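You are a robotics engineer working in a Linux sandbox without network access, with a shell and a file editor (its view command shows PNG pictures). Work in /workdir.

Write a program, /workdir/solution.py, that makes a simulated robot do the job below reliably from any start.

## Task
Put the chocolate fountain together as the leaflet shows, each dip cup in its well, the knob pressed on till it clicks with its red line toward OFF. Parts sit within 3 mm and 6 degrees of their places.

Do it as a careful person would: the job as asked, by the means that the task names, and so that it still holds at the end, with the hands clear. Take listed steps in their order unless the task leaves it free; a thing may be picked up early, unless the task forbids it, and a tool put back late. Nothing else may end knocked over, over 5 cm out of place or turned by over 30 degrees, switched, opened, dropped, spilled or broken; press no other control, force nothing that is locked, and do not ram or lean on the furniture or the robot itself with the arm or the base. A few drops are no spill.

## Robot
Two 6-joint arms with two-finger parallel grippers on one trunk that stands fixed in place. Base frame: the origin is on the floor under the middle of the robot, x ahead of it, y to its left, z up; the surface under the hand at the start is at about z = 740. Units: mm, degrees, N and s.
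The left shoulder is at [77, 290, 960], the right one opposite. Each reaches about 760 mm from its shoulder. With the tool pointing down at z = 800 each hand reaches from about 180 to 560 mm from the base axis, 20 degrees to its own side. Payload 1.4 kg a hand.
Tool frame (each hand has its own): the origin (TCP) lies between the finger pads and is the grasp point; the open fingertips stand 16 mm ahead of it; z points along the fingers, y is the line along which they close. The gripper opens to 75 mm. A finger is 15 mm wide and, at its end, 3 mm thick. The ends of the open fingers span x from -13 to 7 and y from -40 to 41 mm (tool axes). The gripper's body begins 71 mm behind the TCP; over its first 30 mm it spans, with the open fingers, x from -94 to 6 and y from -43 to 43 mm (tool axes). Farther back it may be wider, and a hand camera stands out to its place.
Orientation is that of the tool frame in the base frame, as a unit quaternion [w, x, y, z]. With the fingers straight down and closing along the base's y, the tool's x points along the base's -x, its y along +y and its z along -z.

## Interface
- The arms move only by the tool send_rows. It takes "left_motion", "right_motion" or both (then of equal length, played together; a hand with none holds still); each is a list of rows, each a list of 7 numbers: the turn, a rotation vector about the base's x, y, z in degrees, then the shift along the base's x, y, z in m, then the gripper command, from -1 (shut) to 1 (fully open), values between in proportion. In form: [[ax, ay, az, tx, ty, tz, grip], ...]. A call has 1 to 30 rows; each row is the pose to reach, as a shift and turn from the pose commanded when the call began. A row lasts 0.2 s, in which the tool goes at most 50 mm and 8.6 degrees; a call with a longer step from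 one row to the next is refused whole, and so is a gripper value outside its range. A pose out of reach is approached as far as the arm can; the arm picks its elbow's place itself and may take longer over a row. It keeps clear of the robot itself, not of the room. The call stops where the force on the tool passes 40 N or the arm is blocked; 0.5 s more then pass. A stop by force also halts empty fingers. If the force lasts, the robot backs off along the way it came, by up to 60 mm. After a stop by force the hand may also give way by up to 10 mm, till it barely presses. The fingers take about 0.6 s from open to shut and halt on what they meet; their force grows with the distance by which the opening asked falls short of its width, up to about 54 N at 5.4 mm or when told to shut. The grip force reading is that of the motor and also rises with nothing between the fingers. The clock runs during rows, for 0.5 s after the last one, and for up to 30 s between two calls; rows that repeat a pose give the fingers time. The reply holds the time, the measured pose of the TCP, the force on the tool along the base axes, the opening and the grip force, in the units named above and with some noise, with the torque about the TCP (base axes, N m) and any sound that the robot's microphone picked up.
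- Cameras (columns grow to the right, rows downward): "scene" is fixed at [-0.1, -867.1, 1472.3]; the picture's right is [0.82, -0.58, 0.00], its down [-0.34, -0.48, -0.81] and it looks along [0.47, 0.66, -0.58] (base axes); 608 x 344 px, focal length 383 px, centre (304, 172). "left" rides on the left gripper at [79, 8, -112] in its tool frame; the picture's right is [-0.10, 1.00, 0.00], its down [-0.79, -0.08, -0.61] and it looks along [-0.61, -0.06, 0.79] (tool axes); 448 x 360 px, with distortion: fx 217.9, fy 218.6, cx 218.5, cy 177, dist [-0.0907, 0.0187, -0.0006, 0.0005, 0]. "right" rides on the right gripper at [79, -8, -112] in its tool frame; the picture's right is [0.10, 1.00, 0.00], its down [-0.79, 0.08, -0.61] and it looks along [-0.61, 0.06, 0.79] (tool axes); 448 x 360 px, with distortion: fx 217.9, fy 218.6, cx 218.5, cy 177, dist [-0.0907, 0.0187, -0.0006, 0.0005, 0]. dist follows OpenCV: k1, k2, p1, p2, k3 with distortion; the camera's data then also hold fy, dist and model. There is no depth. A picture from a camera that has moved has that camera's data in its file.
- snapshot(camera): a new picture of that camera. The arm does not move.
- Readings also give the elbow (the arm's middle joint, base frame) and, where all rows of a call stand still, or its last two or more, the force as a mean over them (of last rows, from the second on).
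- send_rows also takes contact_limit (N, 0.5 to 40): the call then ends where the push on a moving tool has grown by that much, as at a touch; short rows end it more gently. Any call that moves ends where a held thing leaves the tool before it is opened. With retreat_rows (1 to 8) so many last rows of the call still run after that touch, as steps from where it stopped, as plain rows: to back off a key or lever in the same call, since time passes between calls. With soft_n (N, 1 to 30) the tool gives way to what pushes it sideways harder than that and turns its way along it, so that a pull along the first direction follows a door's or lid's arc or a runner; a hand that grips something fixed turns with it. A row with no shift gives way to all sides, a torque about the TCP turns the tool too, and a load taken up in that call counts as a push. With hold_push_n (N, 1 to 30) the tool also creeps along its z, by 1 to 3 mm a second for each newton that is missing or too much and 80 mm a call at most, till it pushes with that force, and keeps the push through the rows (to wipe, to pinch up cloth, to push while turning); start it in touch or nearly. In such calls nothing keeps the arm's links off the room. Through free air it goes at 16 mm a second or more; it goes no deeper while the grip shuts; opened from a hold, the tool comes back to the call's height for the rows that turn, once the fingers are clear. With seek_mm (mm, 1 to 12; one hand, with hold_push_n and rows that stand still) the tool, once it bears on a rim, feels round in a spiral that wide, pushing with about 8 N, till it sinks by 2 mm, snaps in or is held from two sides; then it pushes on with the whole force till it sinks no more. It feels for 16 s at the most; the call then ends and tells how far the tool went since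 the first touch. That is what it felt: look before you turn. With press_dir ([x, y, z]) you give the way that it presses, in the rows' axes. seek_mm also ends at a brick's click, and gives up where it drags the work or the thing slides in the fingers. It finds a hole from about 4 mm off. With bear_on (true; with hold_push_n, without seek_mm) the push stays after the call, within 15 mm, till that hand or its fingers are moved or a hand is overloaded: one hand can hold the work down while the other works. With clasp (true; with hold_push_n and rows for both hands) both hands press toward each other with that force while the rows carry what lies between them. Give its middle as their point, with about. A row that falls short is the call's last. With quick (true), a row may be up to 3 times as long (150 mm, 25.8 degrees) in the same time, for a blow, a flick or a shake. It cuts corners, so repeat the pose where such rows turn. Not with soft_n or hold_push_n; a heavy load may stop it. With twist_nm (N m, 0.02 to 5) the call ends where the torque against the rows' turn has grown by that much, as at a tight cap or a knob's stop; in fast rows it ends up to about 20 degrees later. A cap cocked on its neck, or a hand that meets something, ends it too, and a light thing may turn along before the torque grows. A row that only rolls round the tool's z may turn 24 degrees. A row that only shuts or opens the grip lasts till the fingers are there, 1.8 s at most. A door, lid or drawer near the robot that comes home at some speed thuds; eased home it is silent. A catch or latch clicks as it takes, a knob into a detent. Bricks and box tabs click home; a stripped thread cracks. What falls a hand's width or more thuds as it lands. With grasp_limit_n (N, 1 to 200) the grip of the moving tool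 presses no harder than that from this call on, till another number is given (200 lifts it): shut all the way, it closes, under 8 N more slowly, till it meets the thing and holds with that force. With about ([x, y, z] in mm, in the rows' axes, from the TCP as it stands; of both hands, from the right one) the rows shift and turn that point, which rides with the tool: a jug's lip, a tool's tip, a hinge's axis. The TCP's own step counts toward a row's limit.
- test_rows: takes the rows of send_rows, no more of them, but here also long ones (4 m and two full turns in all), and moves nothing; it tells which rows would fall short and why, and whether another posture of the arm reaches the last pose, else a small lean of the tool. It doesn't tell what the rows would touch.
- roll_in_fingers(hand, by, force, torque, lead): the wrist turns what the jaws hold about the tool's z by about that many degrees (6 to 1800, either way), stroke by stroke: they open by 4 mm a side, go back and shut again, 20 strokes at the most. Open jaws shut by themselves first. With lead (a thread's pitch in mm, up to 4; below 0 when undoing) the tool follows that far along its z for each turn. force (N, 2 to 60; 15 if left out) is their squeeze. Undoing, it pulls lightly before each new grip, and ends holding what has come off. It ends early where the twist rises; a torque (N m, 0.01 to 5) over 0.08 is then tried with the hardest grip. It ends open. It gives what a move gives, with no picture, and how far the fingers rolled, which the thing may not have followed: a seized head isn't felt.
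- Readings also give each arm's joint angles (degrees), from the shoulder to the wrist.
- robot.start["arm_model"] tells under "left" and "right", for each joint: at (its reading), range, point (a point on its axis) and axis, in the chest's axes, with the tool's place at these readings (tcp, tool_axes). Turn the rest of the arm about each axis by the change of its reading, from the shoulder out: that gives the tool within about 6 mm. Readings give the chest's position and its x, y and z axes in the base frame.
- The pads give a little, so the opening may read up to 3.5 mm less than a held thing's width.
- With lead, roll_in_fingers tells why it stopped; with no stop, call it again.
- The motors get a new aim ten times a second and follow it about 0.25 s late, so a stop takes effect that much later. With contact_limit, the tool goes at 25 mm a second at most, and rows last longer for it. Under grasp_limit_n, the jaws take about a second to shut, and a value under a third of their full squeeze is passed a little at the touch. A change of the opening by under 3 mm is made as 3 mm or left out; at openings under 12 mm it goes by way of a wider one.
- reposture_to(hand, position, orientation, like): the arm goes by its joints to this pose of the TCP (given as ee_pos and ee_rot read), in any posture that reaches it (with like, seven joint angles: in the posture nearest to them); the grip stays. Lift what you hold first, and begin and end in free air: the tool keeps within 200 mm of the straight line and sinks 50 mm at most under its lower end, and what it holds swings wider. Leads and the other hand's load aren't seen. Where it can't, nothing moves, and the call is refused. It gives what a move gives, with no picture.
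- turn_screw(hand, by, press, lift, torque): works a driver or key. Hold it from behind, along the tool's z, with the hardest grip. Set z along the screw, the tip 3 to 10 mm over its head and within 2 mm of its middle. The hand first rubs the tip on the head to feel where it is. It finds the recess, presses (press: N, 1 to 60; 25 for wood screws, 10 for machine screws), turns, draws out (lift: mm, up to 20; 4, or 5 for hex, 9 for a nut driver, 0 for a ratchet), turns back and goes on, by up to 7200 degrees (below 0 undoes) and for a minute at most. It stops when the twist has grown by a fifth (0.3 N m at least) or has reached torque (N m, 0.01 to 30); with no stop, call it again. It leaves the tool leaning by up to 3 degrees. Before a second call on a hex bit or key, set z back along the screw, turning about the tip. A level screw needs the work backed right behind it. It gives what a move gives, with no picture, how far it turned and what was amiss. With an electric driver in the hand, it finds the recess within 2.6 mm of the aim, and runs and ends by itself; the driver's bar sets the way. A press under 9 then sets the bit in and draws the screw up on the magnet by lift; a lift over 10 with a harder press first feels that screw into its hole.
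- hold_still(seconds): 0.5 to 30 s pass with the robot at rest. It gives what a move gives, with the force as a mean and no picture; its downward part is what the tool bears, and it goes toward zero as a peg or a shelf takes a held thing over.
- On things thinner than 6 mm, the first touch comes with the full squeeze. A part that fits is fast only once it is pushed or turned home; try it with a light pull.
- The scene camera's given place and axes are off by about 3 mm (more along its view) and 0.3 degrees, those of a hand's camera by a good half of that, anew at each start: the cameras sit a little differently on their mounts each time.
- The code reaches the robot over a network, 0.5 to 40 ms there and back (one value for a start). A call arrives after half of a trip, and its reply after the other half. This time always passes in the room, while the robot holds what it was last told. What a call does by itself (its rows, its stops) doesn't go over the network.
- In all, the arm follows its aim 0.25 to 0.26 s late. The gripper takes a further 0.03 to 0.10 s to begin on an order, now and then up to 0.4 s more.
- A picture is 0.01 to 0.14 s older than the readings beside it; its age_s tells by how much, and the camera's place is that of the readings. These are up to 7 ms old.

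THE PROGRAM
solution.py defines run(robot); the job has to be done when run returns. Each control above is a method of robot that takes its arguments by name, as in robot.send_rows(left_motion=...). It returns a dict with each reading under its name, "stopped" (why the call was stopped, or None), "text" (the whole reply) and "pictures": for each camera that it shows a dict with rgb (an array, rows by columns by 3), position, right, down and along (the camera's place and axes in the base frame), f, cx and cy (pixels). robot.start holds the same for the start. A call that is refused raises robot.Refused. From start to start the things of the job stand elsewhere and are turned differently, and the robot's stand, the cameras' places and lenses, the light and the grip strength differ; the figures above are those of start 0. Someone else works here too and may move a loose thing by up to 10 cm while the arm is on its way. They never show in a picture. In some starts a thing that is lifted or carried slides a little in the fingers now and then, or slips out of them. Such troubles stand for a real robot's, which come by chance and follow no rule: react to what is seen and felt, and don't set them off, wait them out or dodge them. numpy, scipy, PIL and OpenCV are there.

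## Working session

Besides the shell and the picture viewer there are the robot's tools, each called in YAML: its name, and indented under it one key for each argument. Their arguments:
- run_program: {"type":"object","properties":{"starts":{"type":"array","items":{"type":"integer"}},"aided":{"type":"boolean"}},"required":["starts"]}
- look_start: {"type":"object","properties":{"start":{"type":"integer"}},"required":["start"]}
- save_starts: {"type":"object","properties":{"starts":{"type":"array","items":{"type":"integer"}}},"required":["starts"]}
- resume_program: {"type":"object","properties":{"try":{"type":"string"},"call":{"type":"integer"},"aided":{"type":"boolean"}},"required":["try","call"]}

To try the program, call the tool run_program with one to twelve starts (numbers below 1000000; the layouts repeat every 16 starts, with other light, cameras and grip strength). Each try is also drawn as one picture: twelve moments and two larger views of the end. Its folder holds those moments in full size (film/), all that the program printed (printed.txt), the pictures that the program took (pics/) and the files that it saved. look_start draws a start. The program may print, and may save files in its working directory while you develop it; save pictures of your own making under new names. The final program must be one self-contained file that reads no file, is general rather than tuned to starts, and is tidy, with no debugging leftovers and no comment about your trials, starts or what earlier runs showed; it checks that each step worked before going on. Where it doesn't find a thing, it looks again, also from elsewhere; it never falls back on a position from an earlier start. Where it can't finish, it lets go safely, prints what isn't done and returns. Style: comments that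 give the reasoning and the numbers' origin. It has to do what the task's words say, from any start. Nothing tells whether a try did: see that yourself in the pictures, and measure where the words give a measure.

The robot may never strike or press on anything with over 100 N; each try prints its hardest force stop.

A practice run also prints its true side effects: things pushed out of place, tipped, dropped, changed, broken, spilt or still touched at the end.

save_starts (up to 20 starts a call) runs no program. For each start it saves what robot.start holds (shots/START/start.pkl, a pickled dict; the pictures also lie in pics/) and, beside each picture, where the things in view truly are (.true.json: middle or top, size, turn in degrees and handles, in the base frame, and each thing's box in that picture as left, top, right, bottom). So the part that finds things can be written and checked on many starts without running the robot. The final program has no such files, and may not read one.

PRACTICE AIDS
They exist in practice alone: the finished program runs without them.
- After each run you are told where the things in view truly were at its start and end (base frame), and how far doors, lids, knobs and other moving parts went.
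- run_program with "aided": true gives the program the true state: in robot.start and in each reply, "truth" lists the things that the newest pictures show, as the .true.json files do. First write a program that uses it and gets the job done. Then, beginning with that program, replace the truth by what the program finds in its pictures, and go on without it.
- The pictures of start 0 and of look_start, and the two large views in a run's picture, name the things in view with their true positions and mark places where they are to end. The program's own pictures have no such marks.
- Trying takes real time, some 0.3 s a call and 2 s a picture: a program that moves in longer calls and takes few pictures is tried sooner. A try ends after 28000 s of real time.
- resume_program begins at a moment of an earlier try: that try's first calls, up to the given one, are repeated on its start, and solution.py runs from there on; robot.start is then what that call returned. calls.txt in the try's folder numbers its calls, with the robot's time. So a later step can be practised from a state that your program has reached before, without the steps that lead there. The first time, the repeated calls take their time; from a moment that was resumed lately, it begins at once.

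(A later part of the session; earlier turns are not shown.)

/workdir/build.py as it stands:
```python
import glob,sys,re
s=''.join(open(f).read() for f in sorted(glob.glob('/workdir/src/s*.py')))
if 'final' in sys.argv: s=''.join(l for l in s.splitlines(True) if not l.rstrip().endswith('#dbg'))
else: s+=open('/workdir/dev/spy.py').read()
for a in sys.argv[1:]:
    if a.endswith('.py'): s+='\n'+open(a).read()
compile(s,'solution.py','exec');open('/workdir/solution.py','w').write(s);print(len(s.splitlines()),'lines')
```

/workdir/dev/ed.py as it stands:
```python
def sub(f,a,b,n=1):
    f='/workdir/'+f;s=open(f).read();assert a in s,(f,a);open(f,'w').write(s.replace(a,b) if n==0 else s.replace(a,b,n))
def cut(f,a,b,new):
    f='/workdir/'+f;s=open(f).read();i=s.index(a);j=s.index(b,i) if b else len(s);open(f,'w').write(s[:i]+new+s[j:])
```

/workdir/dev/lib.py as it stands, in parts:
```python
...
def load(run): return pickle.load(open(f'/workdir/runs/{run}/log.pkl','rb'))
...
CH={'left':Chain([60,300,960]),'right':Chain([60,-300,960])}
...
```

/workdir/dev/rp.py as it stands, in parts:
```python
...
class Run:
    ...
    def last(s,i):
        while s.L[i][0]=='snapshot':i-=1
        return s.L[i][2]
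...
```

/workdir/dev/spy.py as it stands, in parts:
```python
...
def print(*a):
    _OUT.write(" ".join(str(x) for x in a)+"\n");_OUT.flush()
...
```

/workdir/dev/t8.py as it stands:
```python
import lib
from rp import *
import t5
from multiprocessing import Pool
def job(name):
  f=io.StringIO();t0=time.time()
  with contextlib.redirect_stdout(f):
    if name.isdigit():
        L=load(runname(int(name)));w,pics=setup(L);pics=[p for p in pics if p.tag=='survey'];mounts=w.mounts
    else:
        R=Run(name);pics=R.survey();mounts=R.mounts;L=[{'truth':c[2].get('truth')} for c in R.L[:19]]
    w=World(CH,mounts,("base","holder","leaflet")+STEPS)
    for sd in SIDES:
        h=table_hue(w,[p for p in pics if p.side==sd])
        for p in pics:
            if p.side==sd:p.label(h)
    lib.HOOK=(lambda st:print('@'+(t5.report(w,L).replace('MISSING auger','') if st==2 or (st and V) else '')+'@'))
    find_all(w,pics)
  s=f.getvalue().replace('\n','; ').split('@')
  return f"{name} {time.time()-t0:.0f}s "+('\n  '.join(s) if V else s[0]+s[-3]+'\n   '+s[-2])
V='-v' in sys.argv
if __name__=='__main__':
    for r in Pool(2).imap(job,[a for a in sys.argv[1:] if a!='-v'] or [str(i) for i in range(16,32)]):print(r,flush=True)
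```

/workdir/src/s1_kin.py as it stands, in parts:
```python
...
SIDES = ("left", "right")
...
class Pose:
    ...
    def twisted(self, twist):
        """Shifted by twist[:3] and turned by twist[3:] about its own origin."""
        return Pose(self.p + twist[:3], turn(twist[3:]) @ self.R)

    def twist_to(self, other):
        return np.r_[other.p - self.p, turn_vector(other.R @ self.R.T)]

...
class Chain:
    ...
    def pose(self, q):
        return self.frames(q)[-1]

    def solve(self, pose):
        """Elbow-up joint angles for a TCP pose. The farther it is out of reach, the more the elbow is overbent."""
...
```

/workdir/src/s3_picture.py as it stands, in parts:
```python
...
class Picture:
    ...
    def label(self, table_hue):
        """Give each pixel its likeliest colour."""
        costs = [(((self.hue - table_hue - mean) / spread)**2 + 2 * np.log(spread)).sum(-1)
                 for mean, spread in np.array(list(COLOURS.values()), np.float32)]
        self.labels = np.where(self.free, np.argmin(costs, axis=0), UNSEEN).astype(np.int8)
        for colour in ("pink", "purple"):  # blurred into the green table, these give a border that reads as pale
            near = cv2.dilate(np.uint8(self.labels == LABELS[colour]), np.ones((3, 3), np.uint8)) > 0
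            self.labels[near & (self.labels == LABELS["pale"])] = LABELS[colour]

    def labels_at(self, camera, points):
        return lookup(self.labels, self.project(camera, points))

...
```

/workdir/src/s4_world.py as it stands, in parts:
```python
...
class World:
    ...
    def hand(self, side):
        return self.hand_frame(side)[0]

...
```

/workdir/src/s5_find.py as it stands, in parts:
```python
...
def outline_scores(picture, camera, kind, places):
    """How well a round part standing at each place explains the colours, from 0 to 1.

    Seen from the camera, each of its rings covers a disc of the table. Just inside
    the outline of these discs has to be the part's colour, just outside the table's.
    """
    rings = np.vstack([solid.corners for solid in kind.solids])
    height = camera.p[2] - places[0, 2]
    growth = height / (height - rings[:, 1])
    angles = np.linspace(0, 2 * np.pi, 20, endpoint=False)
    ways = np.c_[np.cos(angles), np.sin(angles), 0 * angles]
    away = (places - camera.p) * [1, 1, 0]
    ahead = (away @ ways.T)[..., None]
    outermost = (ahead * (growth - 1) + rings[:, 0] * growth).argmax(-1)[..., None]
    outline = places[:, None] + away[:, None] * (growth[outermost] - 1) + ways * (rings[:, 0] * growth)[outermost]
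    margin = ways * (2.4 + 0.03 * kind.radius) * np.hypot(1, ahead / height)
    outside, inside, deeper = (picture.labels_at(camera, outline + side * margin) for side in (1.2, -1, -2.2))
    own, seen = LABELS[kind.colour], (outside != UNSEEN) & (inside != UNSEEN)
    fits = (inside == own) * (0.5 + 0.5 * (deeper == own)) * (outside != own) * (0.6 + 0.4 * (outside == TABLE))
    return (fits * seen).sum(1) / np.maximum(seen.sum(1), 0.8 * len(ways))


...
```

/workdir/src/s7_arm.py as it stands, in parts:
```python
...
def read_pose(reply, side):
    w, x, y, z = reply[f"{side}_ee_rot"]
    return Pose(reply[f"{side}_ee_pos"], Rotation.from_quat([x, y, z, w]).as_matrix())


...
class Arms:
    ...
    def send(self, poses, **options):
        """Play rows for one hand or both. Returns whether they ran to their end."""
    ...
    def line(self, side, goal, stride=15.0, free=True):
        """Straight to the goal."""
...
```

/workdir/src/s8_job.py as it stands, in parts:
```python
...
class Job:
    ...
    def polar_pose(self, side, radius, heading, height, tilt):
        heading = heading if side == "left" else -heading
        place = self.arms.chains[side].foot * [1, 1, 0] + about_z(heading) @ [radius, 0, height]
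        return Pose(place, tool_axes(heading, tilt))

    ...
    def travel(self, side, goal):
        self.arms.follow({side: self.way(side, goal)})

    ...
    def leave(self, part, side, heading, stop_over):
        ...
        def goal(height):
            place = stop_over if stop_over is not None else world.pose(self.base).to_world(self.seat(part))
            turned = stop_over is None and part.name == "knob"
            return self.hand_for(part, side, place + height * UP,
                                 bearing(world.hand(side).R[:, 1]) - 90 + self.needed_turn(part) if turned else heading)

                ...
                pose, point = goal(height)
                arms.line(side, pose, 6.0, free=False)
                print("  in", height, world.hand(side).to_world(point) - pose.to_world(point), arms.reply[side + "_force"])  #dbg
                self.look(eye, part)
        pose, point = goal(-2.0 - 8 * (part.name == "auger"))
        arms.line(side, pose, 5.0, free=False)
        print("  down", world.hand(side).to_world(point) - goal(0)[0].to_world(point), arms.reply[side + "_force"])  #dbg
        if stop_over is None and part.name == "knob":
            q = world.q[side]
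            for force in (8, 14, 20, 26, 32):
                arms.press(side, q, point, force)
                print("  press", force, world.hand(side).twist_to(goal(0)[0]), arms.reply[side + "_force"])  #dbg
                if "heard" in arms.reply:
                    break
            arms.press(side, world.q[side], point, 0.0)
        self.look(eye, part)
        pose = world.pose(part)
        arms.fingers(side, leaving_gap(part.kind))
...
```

```bash
cd /workdir/dev; python3 - <<'E'
from ed import *
cut('src/s3_picture.py','        for colour in ("pink"','\n    def labels_at','')
sub('src/s5_find.py','''    return (fits * seen).sum(1) / np.maximum(seen.sum(1), 0.8 * len(ways))''','''    shares = (fits * seen).sum(1) / np.maximum(seen.sum(1), 0.8 * len(ways))
    return shares if kind.colour in ("pale", "dark") else np.sqrt(shares)  # nothing else has a cup's colour''')
E
export OMP_NUM_THREADS=1 OPENBLAS_NUM_THREADS=1; python3 t8.py 014_start1 17 18 21 28 19| sed -E 's/; (large|short|teal|yellow|crown|basin|small|pink|long|knob|medium|purple)[a-z ]* (0\.[5-9]|[1-9]\.)[0-9]*//g' | cut -c1-260; cd ..; python3 - <<'E'
import sys;sys.path.insert(0,'dev')
from ed import *
sub('src/s8_job.py','''            q = world.q[side]
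''','''            if (world.hand(side).p - pose.p)[2] > 6:
                arms.send({side: [arms.aim[side]] * 5}, hold_push_n=8, seek_mm=4, press_dir=[0, 0, -1])
                print("  seek", world.hand(side).twist_to(goal(0)[0]), arms.reply[side + "_force"], arms.reply["clock"])  #dbg
            q = world.q[side]
''')
E
python3 build.py
```

```text
014_start1 11s base 0.37; steel [14. 12.]; ; base 0.82; steel [71.  3.]; holder 0.67; leaflet 0.56; knob 0.4; purple 0.37; medium 0.12; 
   gauge [-9.24 -0.78] -0.2: base 0.8/-0.6 basi 3.9 long 1.8 larg 3.6 shor 0.6 medi 1.6 shor 1.6 smal 1.6  crow 1.1 pink 2.4 teal 2.5 yell 1.5 purp 1.4 knob 1.5 hold 2.0 leaf 2.9/0.1
17 11s base 0.41; steel [15. 10.]; ; base 0.82; steel [64.  2.]; holder 0.65; leaflet 0.59; long s 0.42; medium 0.33; purple 0.28; 
   gauge [-5.96  0.35] -0.1: base 0.8/-0.6 basi 3.5 long 2.1 larg 2.8 shor 0.5 medi 1.9 shor 1.5 smal 1.6  crow 1.2 pink 1.4 teal 2.1 yell 1.3 purp 1.8 knob 1.2 hold 2.3 leaf 2.7/-0.0
18 11s base 0.67; steel [35.  1.]; ; base 0.76; steel [66.  1.]; holder 0.61; leaflet 0.57; purple 0.49; long s 0.43; 
   gauge [-3.05  0.19] -0.0: base 0.2/-0.1 basi 1.4 long 0.8 larg 0.2 shor 1.1 medi 1.6 shor 1.0 smal 1.9  crow 1.3 pink 0.9 teal 0.1 yell 1.4 purp 3.0 knob 0.7 hold 1.6
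21 11s base 0.43; steel [22.  2.]; ; base 0.8; steel [82.  2.]; holder 0.64; leaflet 0.5; pink c 0.43; purple 0.31; 
   gauge [-11.01  -3.09] 0.0: base 1.1/-0.5 basi 0.8 long 0.8 larg 1.7 shor 0.2 medi 1.6 shor 1.7 smal 2.1  crow 1.2 pink 2.4 teal 3.9 yell 2.0 purp 2.0 knob 1.4 hold 2.6 leaf 2.7/0.6
28 11s base 0.68; steel [45.  5.]; ; base 0.78; steel [74.  2.]; holder 0.63; leaflet 0.55; yellow 0.45; pink c 0.32; 
   gauge [-0.59 -4.78] 0.2: base 0.7/-0.3 basi 1.0 long 0.7 larg 1.3 shor 0.6 medi 1.5 shor 1.5 smal 2.6  crow 2.0 pink 2.1 teal 4.8 yell 3.0 purp 0.4 knob 0.7 hold 1.1 leaf 4.3/0.3
19 11s base 0.62; steel [40.  5.]; ; base 0.79; steel [71.  0.]; holder 0.57; leaflet 0.68; purple 0.49; 
   gauge [-0.83  2.39] 0.8: base 0.4/-0.1 basi 1.3 long 1.1 larg 0.5 shor 2.0 medi 1.3 shor 6.5 smal 1.6  crow 1.3 pink 1.9 teal 1.3 yell 0.4 purp 1.0 knob 1.2 hold 0.8 leaf 4.1/-0.7
1505 lines
```

run_program:
  starts: [0,1]
  aided: true

```text
start 0: the program ran to its end; ended at 351 s after 247 calls; force stops 0; side effects: none; picture: runs/015_start0/film.png
truly, at the start (base frame, mm): fountain base middle [504.0, -23.0, 777.0], turned -93.0 degrees; fountain basin middle [407.0, 392.0, 769.0], turned -115.0 degrees; long tower sleeve middle [366.0, 131.0, 762.0], turned 65.0 degrees; large fountain tier middle [643.0, 408.0, 756.0], turned -152.0 degrees; short tower sleeve middle [484.0, 205.0, 755.0], turned 178.0 degrees; medium fountain tier middle [325.0, -284.0, 756.0], turned 108.0 degrees; short tower sleeve middle [338.0, -97.0, 755.0], turned 59.0 degrees; small fountain tier middle [397.0, -471.0, 756.0], turned -35.0 degrees; fountain auger middle [654.0, -320.0, 864.0], turned -113.0 degrees; fountain crown middle [401.0, 239.0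, 753.0], turned 143.0 degrees; pink dip cup middle [506.0, -383.0, 763.0], turned -25.0 degrees; teal dip cup middle [621.0, -531.0, 763.0], turned -4.0 degrees; yellow dip cup middle [426.0, -230.0, 763.0], turned 7.0 degrees; purple dip cup middle [545.0, -300.0, 763.0], turned -55.0 degrees; control knob middle [342.0, -19.0, 749.0], turned -53.0 degrees; fountain leaflet middle [729.0, 72.0, 873.0], turned -90.0 degrees
truly, at the end (base frame, mm): fountain base middle [504.0, -22.0, 777.0], turned -93.0 degrees; fountain basin middle [522.0, -24.0, 835.0], turned -176.0 degrees; long tower sleeve middle [522.0, -24.0, 878.0], turned 55.0 degrees; large fountain tier middle [570.0, -59.0, 852.0], turned -52.0 degrees; short tower sleeve middle [522.0, -23.0, 907.0], turned 146.0 degrees; medium fountain tier middle [496.0, 25.0, 846.0], turned -94.0 degrees; short tower sleeve middle [337.0, -30.0, 755.0], turned 95.0 degrees; small fountain tier middle [397.0, -471.0, 756.0], turned -35.0 degrees; fountain auger middle [654.0, -320.0, 864.0], turned -113.0 degrees; fountain crown middle [401.0, 239.0, 753.0], turned 143.0 degrees; pink dip cup middle [470.0, 97.0, 781.0], turned 26.0 degrees; yellow dip cup middle [459.0, -138.0, 775.0], turned -21.0 degrees; purple dip cup middle [538.0, -143.0, 775.0], turned -30.0 degrees; control knob middle [438.0, -19.0, 775.0], turned -92.0 degrees; fountain leaflet middle [729.0, 72.0, 873.0], turned -90.0 degrees; auger holder middle [654.0, -320.0, 770.0], turned -113.0 degrees
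py", line 1370, in leave
    self.travel(side, goal(depth + 15)[0])
    ~~~~~~~~~~~^^^^^^^^^^^^^^^^^^^^^^^^^^^
  File "solution.py", line 1175, in travel
    self.arms.follow({side: self.way(side, goal)})
    ~~~~~~~~~~~~~~~~^^^^^^^^^^^^^^^^^^^^^^^^^^^^^^
  File "solution.py", line 1081, in follow
    raise Unable("the arm was stopped on its way")
<run_path>.Unable: the arm was stopped on its way

start 1: the program ran to its end; ended at 41 s after 24 calls; force stops 0; side effects: none; picture: runs/015_start1/film.png
truly, at the start (base frame, mm): fountain base middle [494.0, -15.0, 777.0], turned -92.0 degrees; fountain basin middle [358.0, 434.0, 769.0], turned -139.0 degrees; long tower sleeve middle [565.0, 363.0, 762.0], turned -114.0 degrees; large fountain tier middle [714.0, 410.0, 756.0], turned -30.0 degrees; short tower sleeve middle [510.0, 208.0, 755.0], turned 32.0 degrees; medium fountain tier middle [298.0, -221.0, 756.0], turned -127.0 degrees; short tower sleeve middle [324.0, -87.0, 755.0], turned 83.0 degrees; small fountain tier middle [356.0, -360.0, 756.0], turned -54.0 degrees; fountain auger middle [585.0, -305.0, 864.0], turned -90.0 degrees; fountain crown middle [330.0, 92.0, 753.0], turned -96.0 degrees; pink dip cup middle [463.0, -293.0, 763.0], turned 5.0 degrees; teal dip cup middle [601.0, -430.0, 763.0], turned -8.0 degrees; yellow dip cup middle [425.0, -226.0, 763.0], turned 0.0 degrees; purple dip cup middle [696.0, -296.0, 763.0], turned 139.0 degrees; control knob middle [300.0, 231.0, 749.0], turned -67.0 degrees; auger holder middle [585.0, -305.0, 770.0], turned -90.0 degrees
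truly, at the end (base frame, mm): fountain base middle [494.0, -15.0, 777.0], turned -92.0 degrees; fountain basin middle [358.0, 434.0, 769.0], turned -139.0 degrees; long tower sleeve middle [565.0, 363.0, 762.0], turned -114.0 degrees; large fountain tier middle [714.0, 410.0, 756.0], turned -30.0 degrees; short tower sleeve middle [510.0, 208.0, 755.0], turned 32.0 degrees; medium fountain tier middle [298.0, -221.0, 756.0], turned -127.0 degrees; short tower sleeve middle [324.0, -87.0, 755.0], turned 83.0 degrees; small fountain tier middle [356.0, -360.0, 756.0], turned -54.0 degrees; fountain auger middle [585.0, -305.0, 864.0], turned -90.0 degrees; fountain crown middle [330.0, 92.0, 753.0], turned -96.0 degrees; pink dip cup middle [463.0, -293.0, 763.0], turned 5.0 degrees; teal dip cup middle [601.0, -430.0, 763.0], turned -8.0 degrees; yellow dip cup middle [425.0, -226.0, 763.0], turned 0.0 degrees; purple dip cup middle [696.0, -296.0, 763.0], turned 139.0 degrees; control knob middle [300.0, 231.0, 749.0], turned -67.0 degrees; auger holder middle [585.0, -305.0, 770.0], turned -90.0 degrees
^^^^^^^^^^^^^
  File "solution.py", line 1100, in settle
    self.line(side, goal, stride)
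    ~~~~~~~~~^^^^^^^^^^^^^^^^^^^^
  File "solution.py", line 1095, in line
    self.follow({side: [leg]}, stride, free)
    ~~~~~~~~~~~^^^^^^^^^^^^^^^^^^^^^^^^^^^^^
  File "solution.py", line 1081, in follow
    raise Unable("the arm was stopped on its way")
<run_path>.Unable: the arm was stopped on its way
```

```bash
cd /workdir; grep -v -E "^  (line|sightings|local|direct)" runs/015_start0/out.txt | sed -E 's/rest \[[^]]*\]//; s/nudge \[[^]]*\]//; s/np\.[a-z0-9]*//g; s/ +/ /g' | awk '/^knob/{p=1} p' | grep -v -E "^ (File|  |self|~|raise)" | cut -c1-190 | head -150; echo; tail -n +33 runs/015_start1/out.txt | head -14| cut -c1-250
```

```text
knob 1.28
crown 1.27
small 0.94
long s 0.9
basin 0.89
medium 0.66
purple 0.65
pink c 0.6
base 0.79
steel [61. 0.]
holder 0.59
leaflet 0.68
large 1.74
short 1.55
teal c 1.41
crown 1.38
short 1.31
knob 1.31
yellow 1.3
basin 0.95
small 0.94
long s 0.8
medium 0.66
purple 0.58
pink c 0.55
knob 29.7
 plan 34.8 ('left', (25), (310), (360), None)
 #21 l n11 base 0.89 | knob 0.74 seat [-96.5 -4.2 -26.5] lean 0.0 | err [-1.5 0.2 -0.3] tilt 0 yaw 40 
 mark 125.1 +- 1.3 to base 38.0
knob 36.2
 plan 36.2 ('right', (25), (40), (360), None)
 #24 r n9 base 0.87 | knob 0.91 seat [-96.5 -4.9 -26.5] lean 0.0 | err [-1.5 -0.4 -0.3] tilt 0 yaw 40 
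 mark 125.4 +- 1.3 to base 38.3
 settle 1 [ 0.4 -0. 0.2] [ 0.1 0.4 -0.2]
 #26 r n5 base 0.79 | knob 0.75 seat [-96.4 -4.7 -26.5] lean 0.0 | err [-1.4 -0.3 -0.3] tilt 0 yaw 40 
 mark 128.3 +- 1.9 to base 41.2
 settle 1 [0.1 1.2 0.3] [-0.1 -0.2 0.2]
 gap 21.2 54.4
 #30 r n7 base 0.83 | knob 0.90 seat [-95.5 -3.8 -0.7] lean 0.8 | err [-0.6 0.6 -0.4] tilt 0 yaw 40 
 mark 127.2 +- 1.8 to base 40.1
 #32 r n8 base 0.91 | knob 0.95 seat [ 0.7 -1.5 21.3] lean 0.4 | err [ 0.7 -0. -0.5] tilt 1 yaw 1 
 mark 123.6 +- 1.8 to base -2.3
 settle 1 [-0.2 -0.9 -0.2] [-0.1 0.1 -0.3]
 #34 r n7 base 0.90 | knob 0.80 seat [-0. -0.4 14.2] lean 0.3 | err [-0. 0. -0.6] tilt 1 yaw 2 
 mark 122.0 +- 1.8 to base -3.4
 down [ 1.2 0.1 -0.3] [-6.3, -6.0, 3.2]
 press 8 [-2. 1.8 0.7 -0.1 0.2 0.4] [3.4, 3.0, 8.7]
 press 14 [-1.1 2. 1.6 0.1 -0.1 0.3] [0.4, 0.0, 12.5]
 [38] {'heard': 'snap'}
 press 20 [ 0.1 2.2 3. 0.5 -0.2 0.1] [1.0, 1.1, 19.0]
 #40 r n6 base 0.90 | knob 0.85 seat [ 1.7 -0.1 -1.1] lean 0.2 | err [ 0.8 -0.7 -0.9] tilt 0 yaw 1 
 mark 122.2 +- 1.8 to base -2.9
 #43 r n11 base 0.86 | knob 0.93 seat [ 0.1 -0.1 0. ] lean 0.0 | err [-0.8 -0.7 0.3] tilt 0 yaw 1 
 mark 124.6 +- 1.3 to base -0.5
teal cup 70.7
 plan 7.0 ('right', (40), (340), (400), None)
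 #45 r n2 base -1.00 | teal cup 0.73 seat [ 103.8 -620.1 -12. ] lean 0.0 | err [ 0.4 -0.7 -0. ] tilt 0 
 settle 3 [-0.1 -0.4 -0.5] [0. 0.1 0.3]
 #49 r n1 base -1.00 | teal cup 0.78 seat [ 103.5 -619.6 -12. ] lean 0.0 | err [ 0.1 -0.3 -0. ] tilt 0 
 settle 2 [ 0.4 -0.2 -0.6] [0.3 0. 0.2]
 gap 48.1 9.9
 #54 r n1 base -1.00 | teal cup 0.97 seat [ 100. -619.3 10.1] lean 1.0 | err [-1. 0.1 0.1] tilt 1 
 #57 r n6 base 0.79 | teal cup 0.90 seat [ 0.2 -4.2 26.2] lean 0.5 | err [ 0.2 -0.1 0.2] tilt 0 
 settle 4 [ 2. -0.6 0.8] [-0. -0.1 0.2]
 #62 r n6 base 0.82 | teal cup 0.95 seat [ 0.1 -0.2 19.6] lean 0.2 | err [-0.6 -1.3 1.6] tilt 0 
 down [-0.5 1.5 0.4] [-10.6, -7.4, 2.8]
 #64 r n5 base 0.81 | teal cup 0.80 seat [1.1 0.9 1.1] lean 0.4 | err [ 0.2 -0.3 1.1] tilt 0 
 #67 r n7 base 0.87 | teal cup 0.59 seat [0.3 0.4 0.5] lean 0.1 | err [-0.5 -0.6 0.5] tilt 0 
pink cup 106.9
 plan 5.5 ('right', (25), (350), (400), None)
 #69 r n6 base 0.84 | pink cup 0.56 seat [ 60.3 -477.3 -12. ] lean 0.0 | err [-0.5 0.3 -0. ] tilt 0 
 settle 1 [ 1. -0.2 2.1] [ 0. 0.3 -0.3]
 #71 r n6 base 0.67 | pink cup 0.61 seat [ 60.2 -477.2 -12. ] lean 0.0 | err [-0.6 0.4 -0. ] tilt 0 
 settle 2 [-0.3 0.7 0.4] [-0.5 0. -0.3]
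 gap 47.8 9.1
 #76 r n5 base 0.64 | pink cup 0.81 seat [ 58.4 -477.1 15.2] lean 0.5 | err [-1.4 0.4 0.2] tilt 0 
 #78 r n9 base 0.48 | pink cup 0.84 seat [ 2.1 1.6 37.7] lean 0.3 | err [-1.6 -1.6 1.7] tilt 1 
 settle 1 [ 0.2 -0.8 -1. ] [-0.2 0. -0. ]
 #80 r n9 base 0.75 | pink cup 0.87 seat [-1.4 -2. 16.4] lean 0.0 | err [-0.2 -1.8 2.4] tilt 1 [('long sleeve', 0.41), ('crown', 0.39)]
 settle 4 [ 1.6 -2.6 0.7] [0.3 0.2 0.6]
 down [ 4.4 3.3 15.1] [1.7, 0.8, 4.8]
 #86 r n9 base 0.79 | pink cup 0.85 seat [ 4.9 2.4 15.4] lean 1.6 | err [-1.4 0. 1.4] tilt 2 
 #89 r n9 base 0.83 | pink cup 0.44 seat [-0.7 0.4 -0.1] lean 0.3 | err [-1.6 1.5 -6.1] tilt 24 
purple cup 139.7
 plan 4.6 ('right', (25), (0), (20), None)
 #91 r n5 base 0.88 | purple cup 0.52 seat [ 15.1 -156.5 -12. ] lean 0.0 | err [-0.4 0.8 -0. ] tilt 0 
 settle 3 [ 0.3 -1.1 0.2] [0. 0.2 0.4]
 #95 r n4 base 0.92 | purple cup 0.57 seat [ 15. -156.3 -12. ] lean 0.0 | err [-0.5 1. -0. ] tilt 0 
 gap 47.6 10.7
 #98 r n5 base 0.92 | purple cup 0.82 seat [ 13.6 -158.4 13.4] lean 0.4 | err [-1.9 0.9 0.4] tilt 0 
 #100 r n6 base 0.85 | purple cup 0.84 seat [-1.8 -3.4 29.3] lean 0.5 | err [-2. -0.4 2.3] tilt 0 
 settle 4 [ 0.2 -1.6 0.3] [0.1 0.1 0.2]
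 #105 r n6 base 0.85 | purple cup 0.83 seat [-0.5 -0.6 19.4] lean 0.2 | err [-1.8 -0.7 2.4] tilt 1 
 down [-0.3 0.6 10.7] [-3.6, -0.5, 5.6]
 #107 r n6 base 0.78 | purple cup 0.72 seat [-0.1 0.2 11.5] lean 0.2 | err [-1.4 0. 1.5] tilt 1 
 #110 r n10 base 0.88 | purple cup 0.65 seat [0.3 0.6 0.3] lean 0.2 | err [-0. 1.5 0.3] tilt 0 [('pink cup', 0.37)]
yellow cup 167.1
 plan 6.2 ('right', (25), (50), (380), None)
 #112 r n12 base 0.82 | yellow cup 0.64 seat [-26.4 -92.9 -12. ] lean 0.0 | err [ 0.6 0.7 -0. ] tilt 0 
 settle 1 [-1.2 0. -1.8] [-0.3 -0.2 0. ]
 #114 r n8 base 0.92 | yellow cup 0.64 seat [-26.4 -92.9 -12. ] lean 0.0 | err [ 0.6 0.7 -0. ] tilt 0 
 gap 47.0 6.4
 #117 r n9 base 0.83 | yellow cup 0.89 seat [-26.8 -94.9 14.6] lean 0.4 | err [-1.8 -0.3 1.6] tilt 0 
 #119 r n11 base 0.74 | yellow cup 0.86 seat [-0.8 -1.2 28.4] lean 0.7 | err [-1.8 -0. 2.4] tilt 0 
 settle 1 [ 0.2 0.1 -1.2] [-0. -0.2 0.1]
 #121 r n10 base 0.69 | yellow cup 0.89 seat [-0.1 -0. 17.9] lean 0.3 | err [-2.2 -0. 1.9] tilt 1 
 down [ 0.4 -0.5 1.9] [0.5, 0.5, 2.5]
 #123 r n11 base 0.74 | yellow cup 0.87 seat [-0.5 -0.1 2.3] lean 0.2 | err [-2.6 -0.1 2.3] tilt 0 
 #126 r n14 base 0.84 | yellow cup 0.60 seat [ 1. -0.2 0.4] lean 0.3 | err [ 0. -0.2 0.4] tilt 0 
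basin 188.3
 plan 1.0 ('left', (30), (20), (320), None)
 #129 l n6 base 0.67 | basin 0.82 seat [-136.1 409.7 -66. ] lean 0.0 | err [0. 1.4 0. ] tilt 0 
 settle 4 [-0.4 0.5 -0.4] [-0.1 -0.2 -0. ]
 #134 l n5 base -1.00 | basin 0.78 seat [-136.2 409.7 -66. ] lean 0.0 | err [-0.1 1.3 0. ] tilt 0 
 settle 1 [-0.1 0.4 0.4] [-0.2 -0.1 0.3]
 gap 41.2 54.1
 #138 l n5 base -1.00 | basin 0.79 seat [-143.1 406.9 -44.2] lean 1.4 | err [-0.4 0.9 0.8] tilt 1 
 #140 l n7 base 0.86 | basin 0.77 seat [-3.4 4.7 14. ] lean 1.4 | err [-1.1 1.5 -0.1] tilt 1 
 settle 4 [-1.5 1.2 -2.5] [-0.4 -0.4 0.2]
 #145 l n7 base 0.76 | basin 0.77 seat [-1.1 1.2 9.7] lean 0.6 | err [-1.3 2.1 0.7] tilt 0 
 settle 4 [ 1.3 2.1 -1. ] [-0.1 -0. -0.3]
 down [-1.4 1. 0. ] [0.4, 0.5, 0.9]
 #151 l n8 base 0.88 | basin 0.79 seat [-0.9 0.8 0.3] lean 0.2 | err [-1.4 1.7 0.3] tilt 0 
 #154 l n8 base 0.90 | basin 0.89 seat [-0.3 0.4 0.1] lean 0.2 | err [-0.7 1.5 0.1] tilt 0 
long sleeve 224.6
 plan 9.0 ('left', (30), (330), (680), None)
 #156 l n14 base 0.79 | long sleeve 0.80 seat [-164. 146.1 -116. ] lean 0.0 | err [-0.6 0.5 0. ] tilt 0 
 settle 2 [0.7 0.2 1.4] [ 0.4 0.1 -0.4]
 #159 l n9 base 0.77 | long sleeve 0.83 seat [-164. 146.2 -116. ] lean 0.0 | err [-0.5 0.6 0. ] tilt 0 [('pink cup', 0.44)]
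 gap 40.6 53.6
 #162 l n10 base 0.69 | long sleeve 0.83 seat [-163.8 145.5 -91.2] lean 0.7 | err [ 0.8 0.8 -1.2] tilt 0 
 #164 l n8 base 0.90 | long sleeve 0.80 seat [ 1.4 1.5 21.5] lean 0.4 | err [ 1.1 0.5 -0.5] tilt 1 
 settle 4 [-0.2 -1.1 -0.3] [-0.2 -0. -0. ]
 #169 l n8 base 0.95 | long sleeve 0.77 seat [ 0.7 -1.4 12.2] lean 0.2 | err [ 1.2 -0.4 -0.8] tilt 1 
 settle 4 [-2.8 1.5 -4.6] [-0.6 -0.8 0. ]
 down [ 0.9 0.9 -0. ] [3.3, -2.1, 2.7]
 #175 l n9 base 0.91 | long sleeve 0.79 seat [ 0.7 -0.6 0.2] lean 0.2 | err [ 1.1 0.4 -0.8] tilt 1 
 #178 l n10 base 0.96 | long sleeve 0.86 seat [ 0. 0. -0.3] lean 0.2 | err [-0.5 1.2 -0.3] tilt 0 
large tier 254.6
 plan 13.1 ('left', (35), (10), (320), None)
 #180 l n2 base -1.00 | large tier 0.82 seat [ 99.6 438.4 -152. ] lean 0.0 | err [0.9 1.8 0. ] tilt 0 
 settle 2 [0.4 0. 1.3] [-0. 0.2 -0.2]
 #183 l n2 base -1.00 | large tier 0.75 seat [ 99.4 438.3 -152. ] lean 0.0 | err [0.7 1.6 0. ] tilt 0 
 gap 38.0 54.3
 #186 l n2 base -1.00 | large tier 0.76 seat [ 94.5 435.9 -133.2] lean 1.3 | err [0.1 1.3 1.8] tilt 2 
 #188 l n10 base 0.97 | large tier 0.72 seat [-0.5 4.7 19.3] lean 1.5 | err [-1.4 1.6 0.3] tilt 2 
 settle 3 [-0.4 0.2 -1.4] [-0.1 -0.2 0.1]
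 #192 l n10 base 0.97 | large tier 0.76 seat [ 0.6 0.6 11.7] lean 0.2 | err [-0.9 1.6 -0.3] tilt 0 
 down [ 2.7 -2. 8.3] [4.1, -2.1, 1.9]
 #194 l n10 base 0.93 | large tier 0.72 seat [ 3.5 -1.5 8.6] lean 1.6 | err [-1.4 1.6 0.6] tilt 1 

long s 0.51
knob 0.36
purple 0.27
medium 0.12
knob 28.8
  direct 34.7 take [13.5 14.2] leave [20.8 22.5]
  plan 34.7 ('left', np.int64(25), np.int64(340), np.int64(360), None)
  sightings [(array([-6.7,  0.5,  0. ]), np.float64(1.0))]
  #21 l n16 base 0.88 rest [-0.2  0.1 -0.2] | knob 0.87 nudge [ 4.8 -0.4  0.   0.   0. ] seat [-138.2  238.2  -26.5] lean 0.0 | err [-2.7 -0.9 -0.2] tilt 0 yaw 25 [('short sleeve', 0.4)]
  line [115.    1.1  -0.4] 0.87 0.78
  mark 115.0 +- 1.3 to base 27.5
knob 33.7
  direct 36.2 take [13.8 14.2] leave [20.9 22.5]
  plan 36.2 ('left', np.int64(25), np.int64(30), np.int64(360), None)
```

```bash
cd /workdir; grep -E "STOP|\[[0-9]+\] \{" runs/015_start*/out.txt | cut -c1-300; grep -A8 "plan 36.2" runs/015_start1/out.txt | cut -c1-200; python3 - <<'E'
import pickle
L=pickle.load(open('runs/015_start1/calls.pkl','rb'));print(L[-1][2]['text'])
import numpy as np;np.set_printoptions(precision=3,suppress=True);print(np.array(L[-1][1]['left_motion']))
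E
```

```text
runs/015_start0/out.txt:  [38] {'heard': 'snap'}
runs/015_start0/out.txt:  [247] {'heard': 'thud'}
runs/015_start0/out.txt:STOP stopped in row 9 (left hand): the held thing left the tool; the commanded pose is now the measured one []
runs/015_start1/out.txt:  [24] {'left hand out of reach, approached as far as the arm can': "row 7 (row 7: the arm would meet the robot's body; short by 9.0 mm and 0.0 degrees)"}
runs/015_start1/out.txt:STOP None ['left hand out of reach, approached as far as the arm can']
  plan 36.2 ('left', np.int64(25), np.int64(30), np.int64(360), None)
  sightings [(array([ 2.7, -2.6,  0. ]), np.float64(1.0))]
  #23 l n8 base 0.90 rest [-0.1  0.3 -0.1] | knob 0.87 nudge [ 4.7 -1.1  0.   0.   0. ] seat [-138.2  237.5  -26.5] lean 0.0 | err [-2.8 -1.6 -0.2] tilt 0 yaw 25 
  line [111.2   1.2   0.1] 0.85 0.77
  mark 111.2 +- 1.3 to base 23.8
  [24] {'left hand out of reach, approached as far as the arm can': "row 7 (row 7: the arm would meet the robot's body; short by 9.0 mm and 0.0 degrees)"}
STOP None ['left hand out of reach, approached as far as the arm can']
Traceback (most recent call last):
  File "solution.py", line 1501, in run
clock: 40.8
left_ee_pos: [290.5, 219.7, 791.5]
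left_ee_rot: [0.209, -0.297, 0.931, 0.032]
left_force: [-0.6, 0.1, 1.6]
left_moment: [-0.01, 0.0, 0.04]
left_finger_gap: 41.5
left_gripper_force: 0.1
left_joint angles: [23.4, 3.2, 0.0, 150.0, 10.4, 108.4, 56.1]
left_elbow: [92.0, 286.0, 1224.2]
left hand out of reach, approached as far as the arm can: row 7 (row 7: the arm would meet the robot's body; short by 9.0 mm and 0.0 degrees)
right_ee_pos: [301.9, -448.6, 1031.9]
right_ee_rot: [0.082, 0.276, 0.957, -0.026]
right_force: [1.4, -0.7, 0.2]
right_moment: [-0.01, -0.04, 0.0]
right_finger_gap: 5.8
right_gripper_force: 0.0
right_joint angles: [-31.4, 4.2, 0.0, 87.5, 78.4, 90.4, 0.7]
right_elbow: [94.1, -320.2, 1223.1]
left joints allow a turn about the tool's z of: [0.0, -60.0]
chest position: [0.1, 0.4, 960.2]
chest axes: [[1.0, 0.0, 0.0], [0.0, 1.0, 0.0], [0.0, 0.0, 1.0]]
[[-0.244  0.518 -0.084 -0.    -0.    -0.006  0.12 ]
 [-0.27   0.456 -0.109  0.002  0.001 -0.018  0.12 ]
 [-0.303  0.384 -0.137  0.005  0.002 -0.032  0.12 ]
 [-0.339  0.311 -0.163  0.009  0.004 -0.046  0.12 ]
 [-0.379  0.239 -0.188  0.012  0.005 -0.06   0.12 ]
 [-0.421  0.166 -0.211  0.015  0.006 -0.074  0.12 ]
 [-0.465  0.093 -0.23   0.018  0.007 -0.088  0.12 ]
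 [-0.499  0.038 -0.243  0.021  0.008 -0.099  0.12 ]
 [-0.51   0.02  -0.248  0.022  0.009 -0.103  0.12 ]]
```

```bash
cd /workdir/dev; cat > sv.py <<'E'
from rp import *
def servo(name):
    L=pickle.load(open(f'/workdir/runs/{name}/calls.pkl','rb'));aim={s:read_pose(L[0][2],s) for s in SIDES};D=[];last={s:CH[s].solve(aim[s]) for s in SIDES}
    for i,(n,k,r) in enumerate(L):
        if n!='send_rows':continue
        for s in SIDES:
            if s+'_motion' in k:
                rows=np.array(k[s+'_motion']);P=[aim[s].twisted(np.r_[x[3:6]*1000,x[:3]]) for x in rows];Q=np.array([CH[s].solve(p) for p in [aim[s]]+P]);aim[s]=P[-1]
                q=CH[s].solve(read_pose(r,s));D.append(dict(i=i,s=s,Q=Q,q0=last[s],q=q,r=r,k=k,aim=aim[s]));last[s]=q
                if r['stopped'] or 'hold_push_n' in k or any('reach' in x for x in r):aim[s]=read_pose(r,s)
    return D
if __name__=='__main__':
  D=servo(sys.argv[1]);W,H=330,330;im=np.full((H*2,W*6,3),255,np.uint8)
  for a,s in enumerate(SIDES):
    for j in range(6):
        cv2.line(im,(j*W,a*H+H//2),(j*W+W,a*H+H//2),(0,0,0));cv2.line(im,(j*W+W//2,a*H),(j*W+W//2,a*H+H),(0,0,0))
        for y in(-1,-.5,.5,1):cv2.line(im,(j*W,int(a*H+H/2-y*100)),(j*W+W,int(a*H+H/2-y*100)),(210,210,210))
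        for n,d in enumerate([d for d in D if d['s']==s]):
            x=np.clip(d['Q'][-1,j]-d['q0'][j],-3,3);y=d['Q'][-1,j]-d['q'][j];c=int(255*d['i']/D[-1]['i'])
            cv2.circle(im,(int(j*W+W/2+x*50),int(a*H+H/2-y*100)),2,(255-c,0,c),-1)
  cv2.imwrite('../v/a.png',im)
E
python3 sv.py 011_start0
```

```text
(no output)
```

View /workdir/v/a.png

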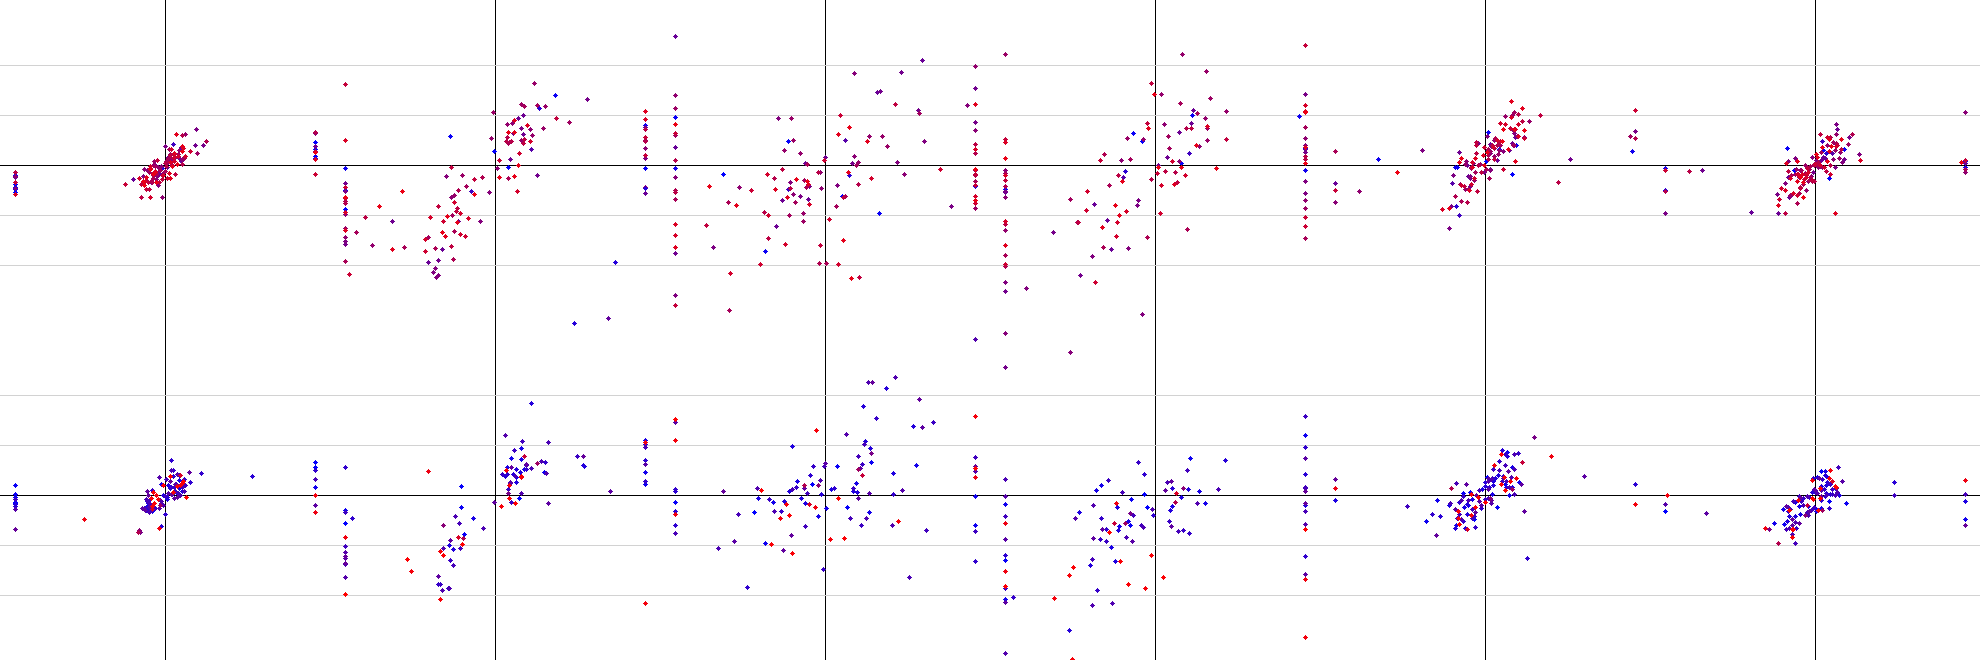

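```bash
cd /workdir; cat > dev/e7.py <<'E'
def _run(robot):
    job=Job(robot);arms=job.arms;side='left'
    job.travel(side,job.polar_pose(side,520,-30,1000,35))
    def go(dz,n,rep=0,**k):
        robot.send_rows(left_motion=[[0,0,0,0,0,dz/1000*min(1,(i+1)/n),1] for i in range(n+rep)],**k)
    for dz,n,rep,k in((10,1,0,{}),(10,5,0,{}),(10,5,6,{}),(10,20,0,{}),(40,4,0,{}),(10,2,0,{'contact_limit':40})):
        for _ in range(8): go(-dz,n,rep,**k);go(dz,n,rep,**k)
    for i in range(30):go(-1,1)
    for i in range(10):go(0,1)
    for i in range(20):go(-.01,1)
    for i in range(5):robot.hold_still(seconds=2)
E
python3 build.py dev/e7.py
```

```text
1517 lines
```

run_program:
  starts: [0]
  aided: true

```text
start 0: the program ran to its end; ended at 249 s after 162 calls; force stops 0; side effects: none; picture: runs/016_start0/film.png
truly, at the start (base frame, mm): fountain base middle [504.0, -23.0, 777.0], turned -93.0 degrees; fountain basin middle [407.0, 392.0, 769.0], turned -115.0 degrees; long tower sleeve middle [366.0, 131.0, 762.0], turned 65.0 degrees; large fountain tier middle [643.0, 408.0, 756.0], turned -152.0 degrees; short tower sleeve middle [484.0, 205.0, 755.0], turned 178.0 degrees; medium fountain tier middle [325.0, -284.0, 756.0], turned 108.0 degrees; short tower sleeve middle [338.0, -97.0, 755.0], turned 59.0 degrees; small fountain tier middle [397.0, -471.0, 756.0], turned -35.0 degrees; fountain auger middle [654.0, -320.0, 864.0], turned -113.0 degrees; fountain crown middle [401.0, 239.0, 753.0], turned 143.0 degrees; pink dip cup middle [506.0, -383.0, 763.0], turned -25.0 degrees; teal dip cup middle [621.0, -531.0, 763.0], turned -4.0 degrees; yellow dip cup middle [426.0, -230.0, 763.0], turned 7.0 degrees; purple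 dip cup middle [545.0, -300.0, 763.0], turned -55.0 degrees; control knob middle [342.0, -19.0, 749.0], turned -53.0 degrees; fountain leaflet middle [729.0, 72.0, 873.0], turned -90.0 degrees
truly, at the end (base frame, mm): fountain base middle [504.0, -23.0, 777.0], turned -93.0 degrees; fountain basin middle [407.0, 392.0, 769.0], turned -115.0 degrees; long tower sleeve middle [366.0, 131.0, 762.0], turned 65.0 degrees; large fountain tier middle [643.0, 408.0, 756.0], turned -152.0 degrees; short tower sleeve middle [484.0, 205.0, 755.0], turned 178.0 degrees; medium fountain tier middle [325.0, -284.0, 756.0], turned 108.0 degrees; short tower sleeve middle [338.0, -97.0, 755.0], turned 59.0 degrees; small fountain tier middle [397.0, -471.0, 756.0], turned -35.0 degrees; fountain auger middle [654.0, -320.0, 864.0], turned -113.0 degrees; fountain crown middle [401.0, 239.0, 753.0], turned 143.0 degrees; pink dip cup middle [506.0, -383.0, 763.0], turned -25.0 degrees; teal dip cup middle [621.0, -531.0, 763.0], turned -4.0 degrees; yellow dip cup middle [426.0, -230.0, 763.0], turned 7.0 degrees; purple dip cup middle [545.0, -300.0, 763.0], turned -55.0 degrees; control knob middle [342.0, -19.0, 749.0], turned -53.0 degrees; fountain leaflet middle [729.0, 72.0, 873.0], turned -90.0 degrees
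```

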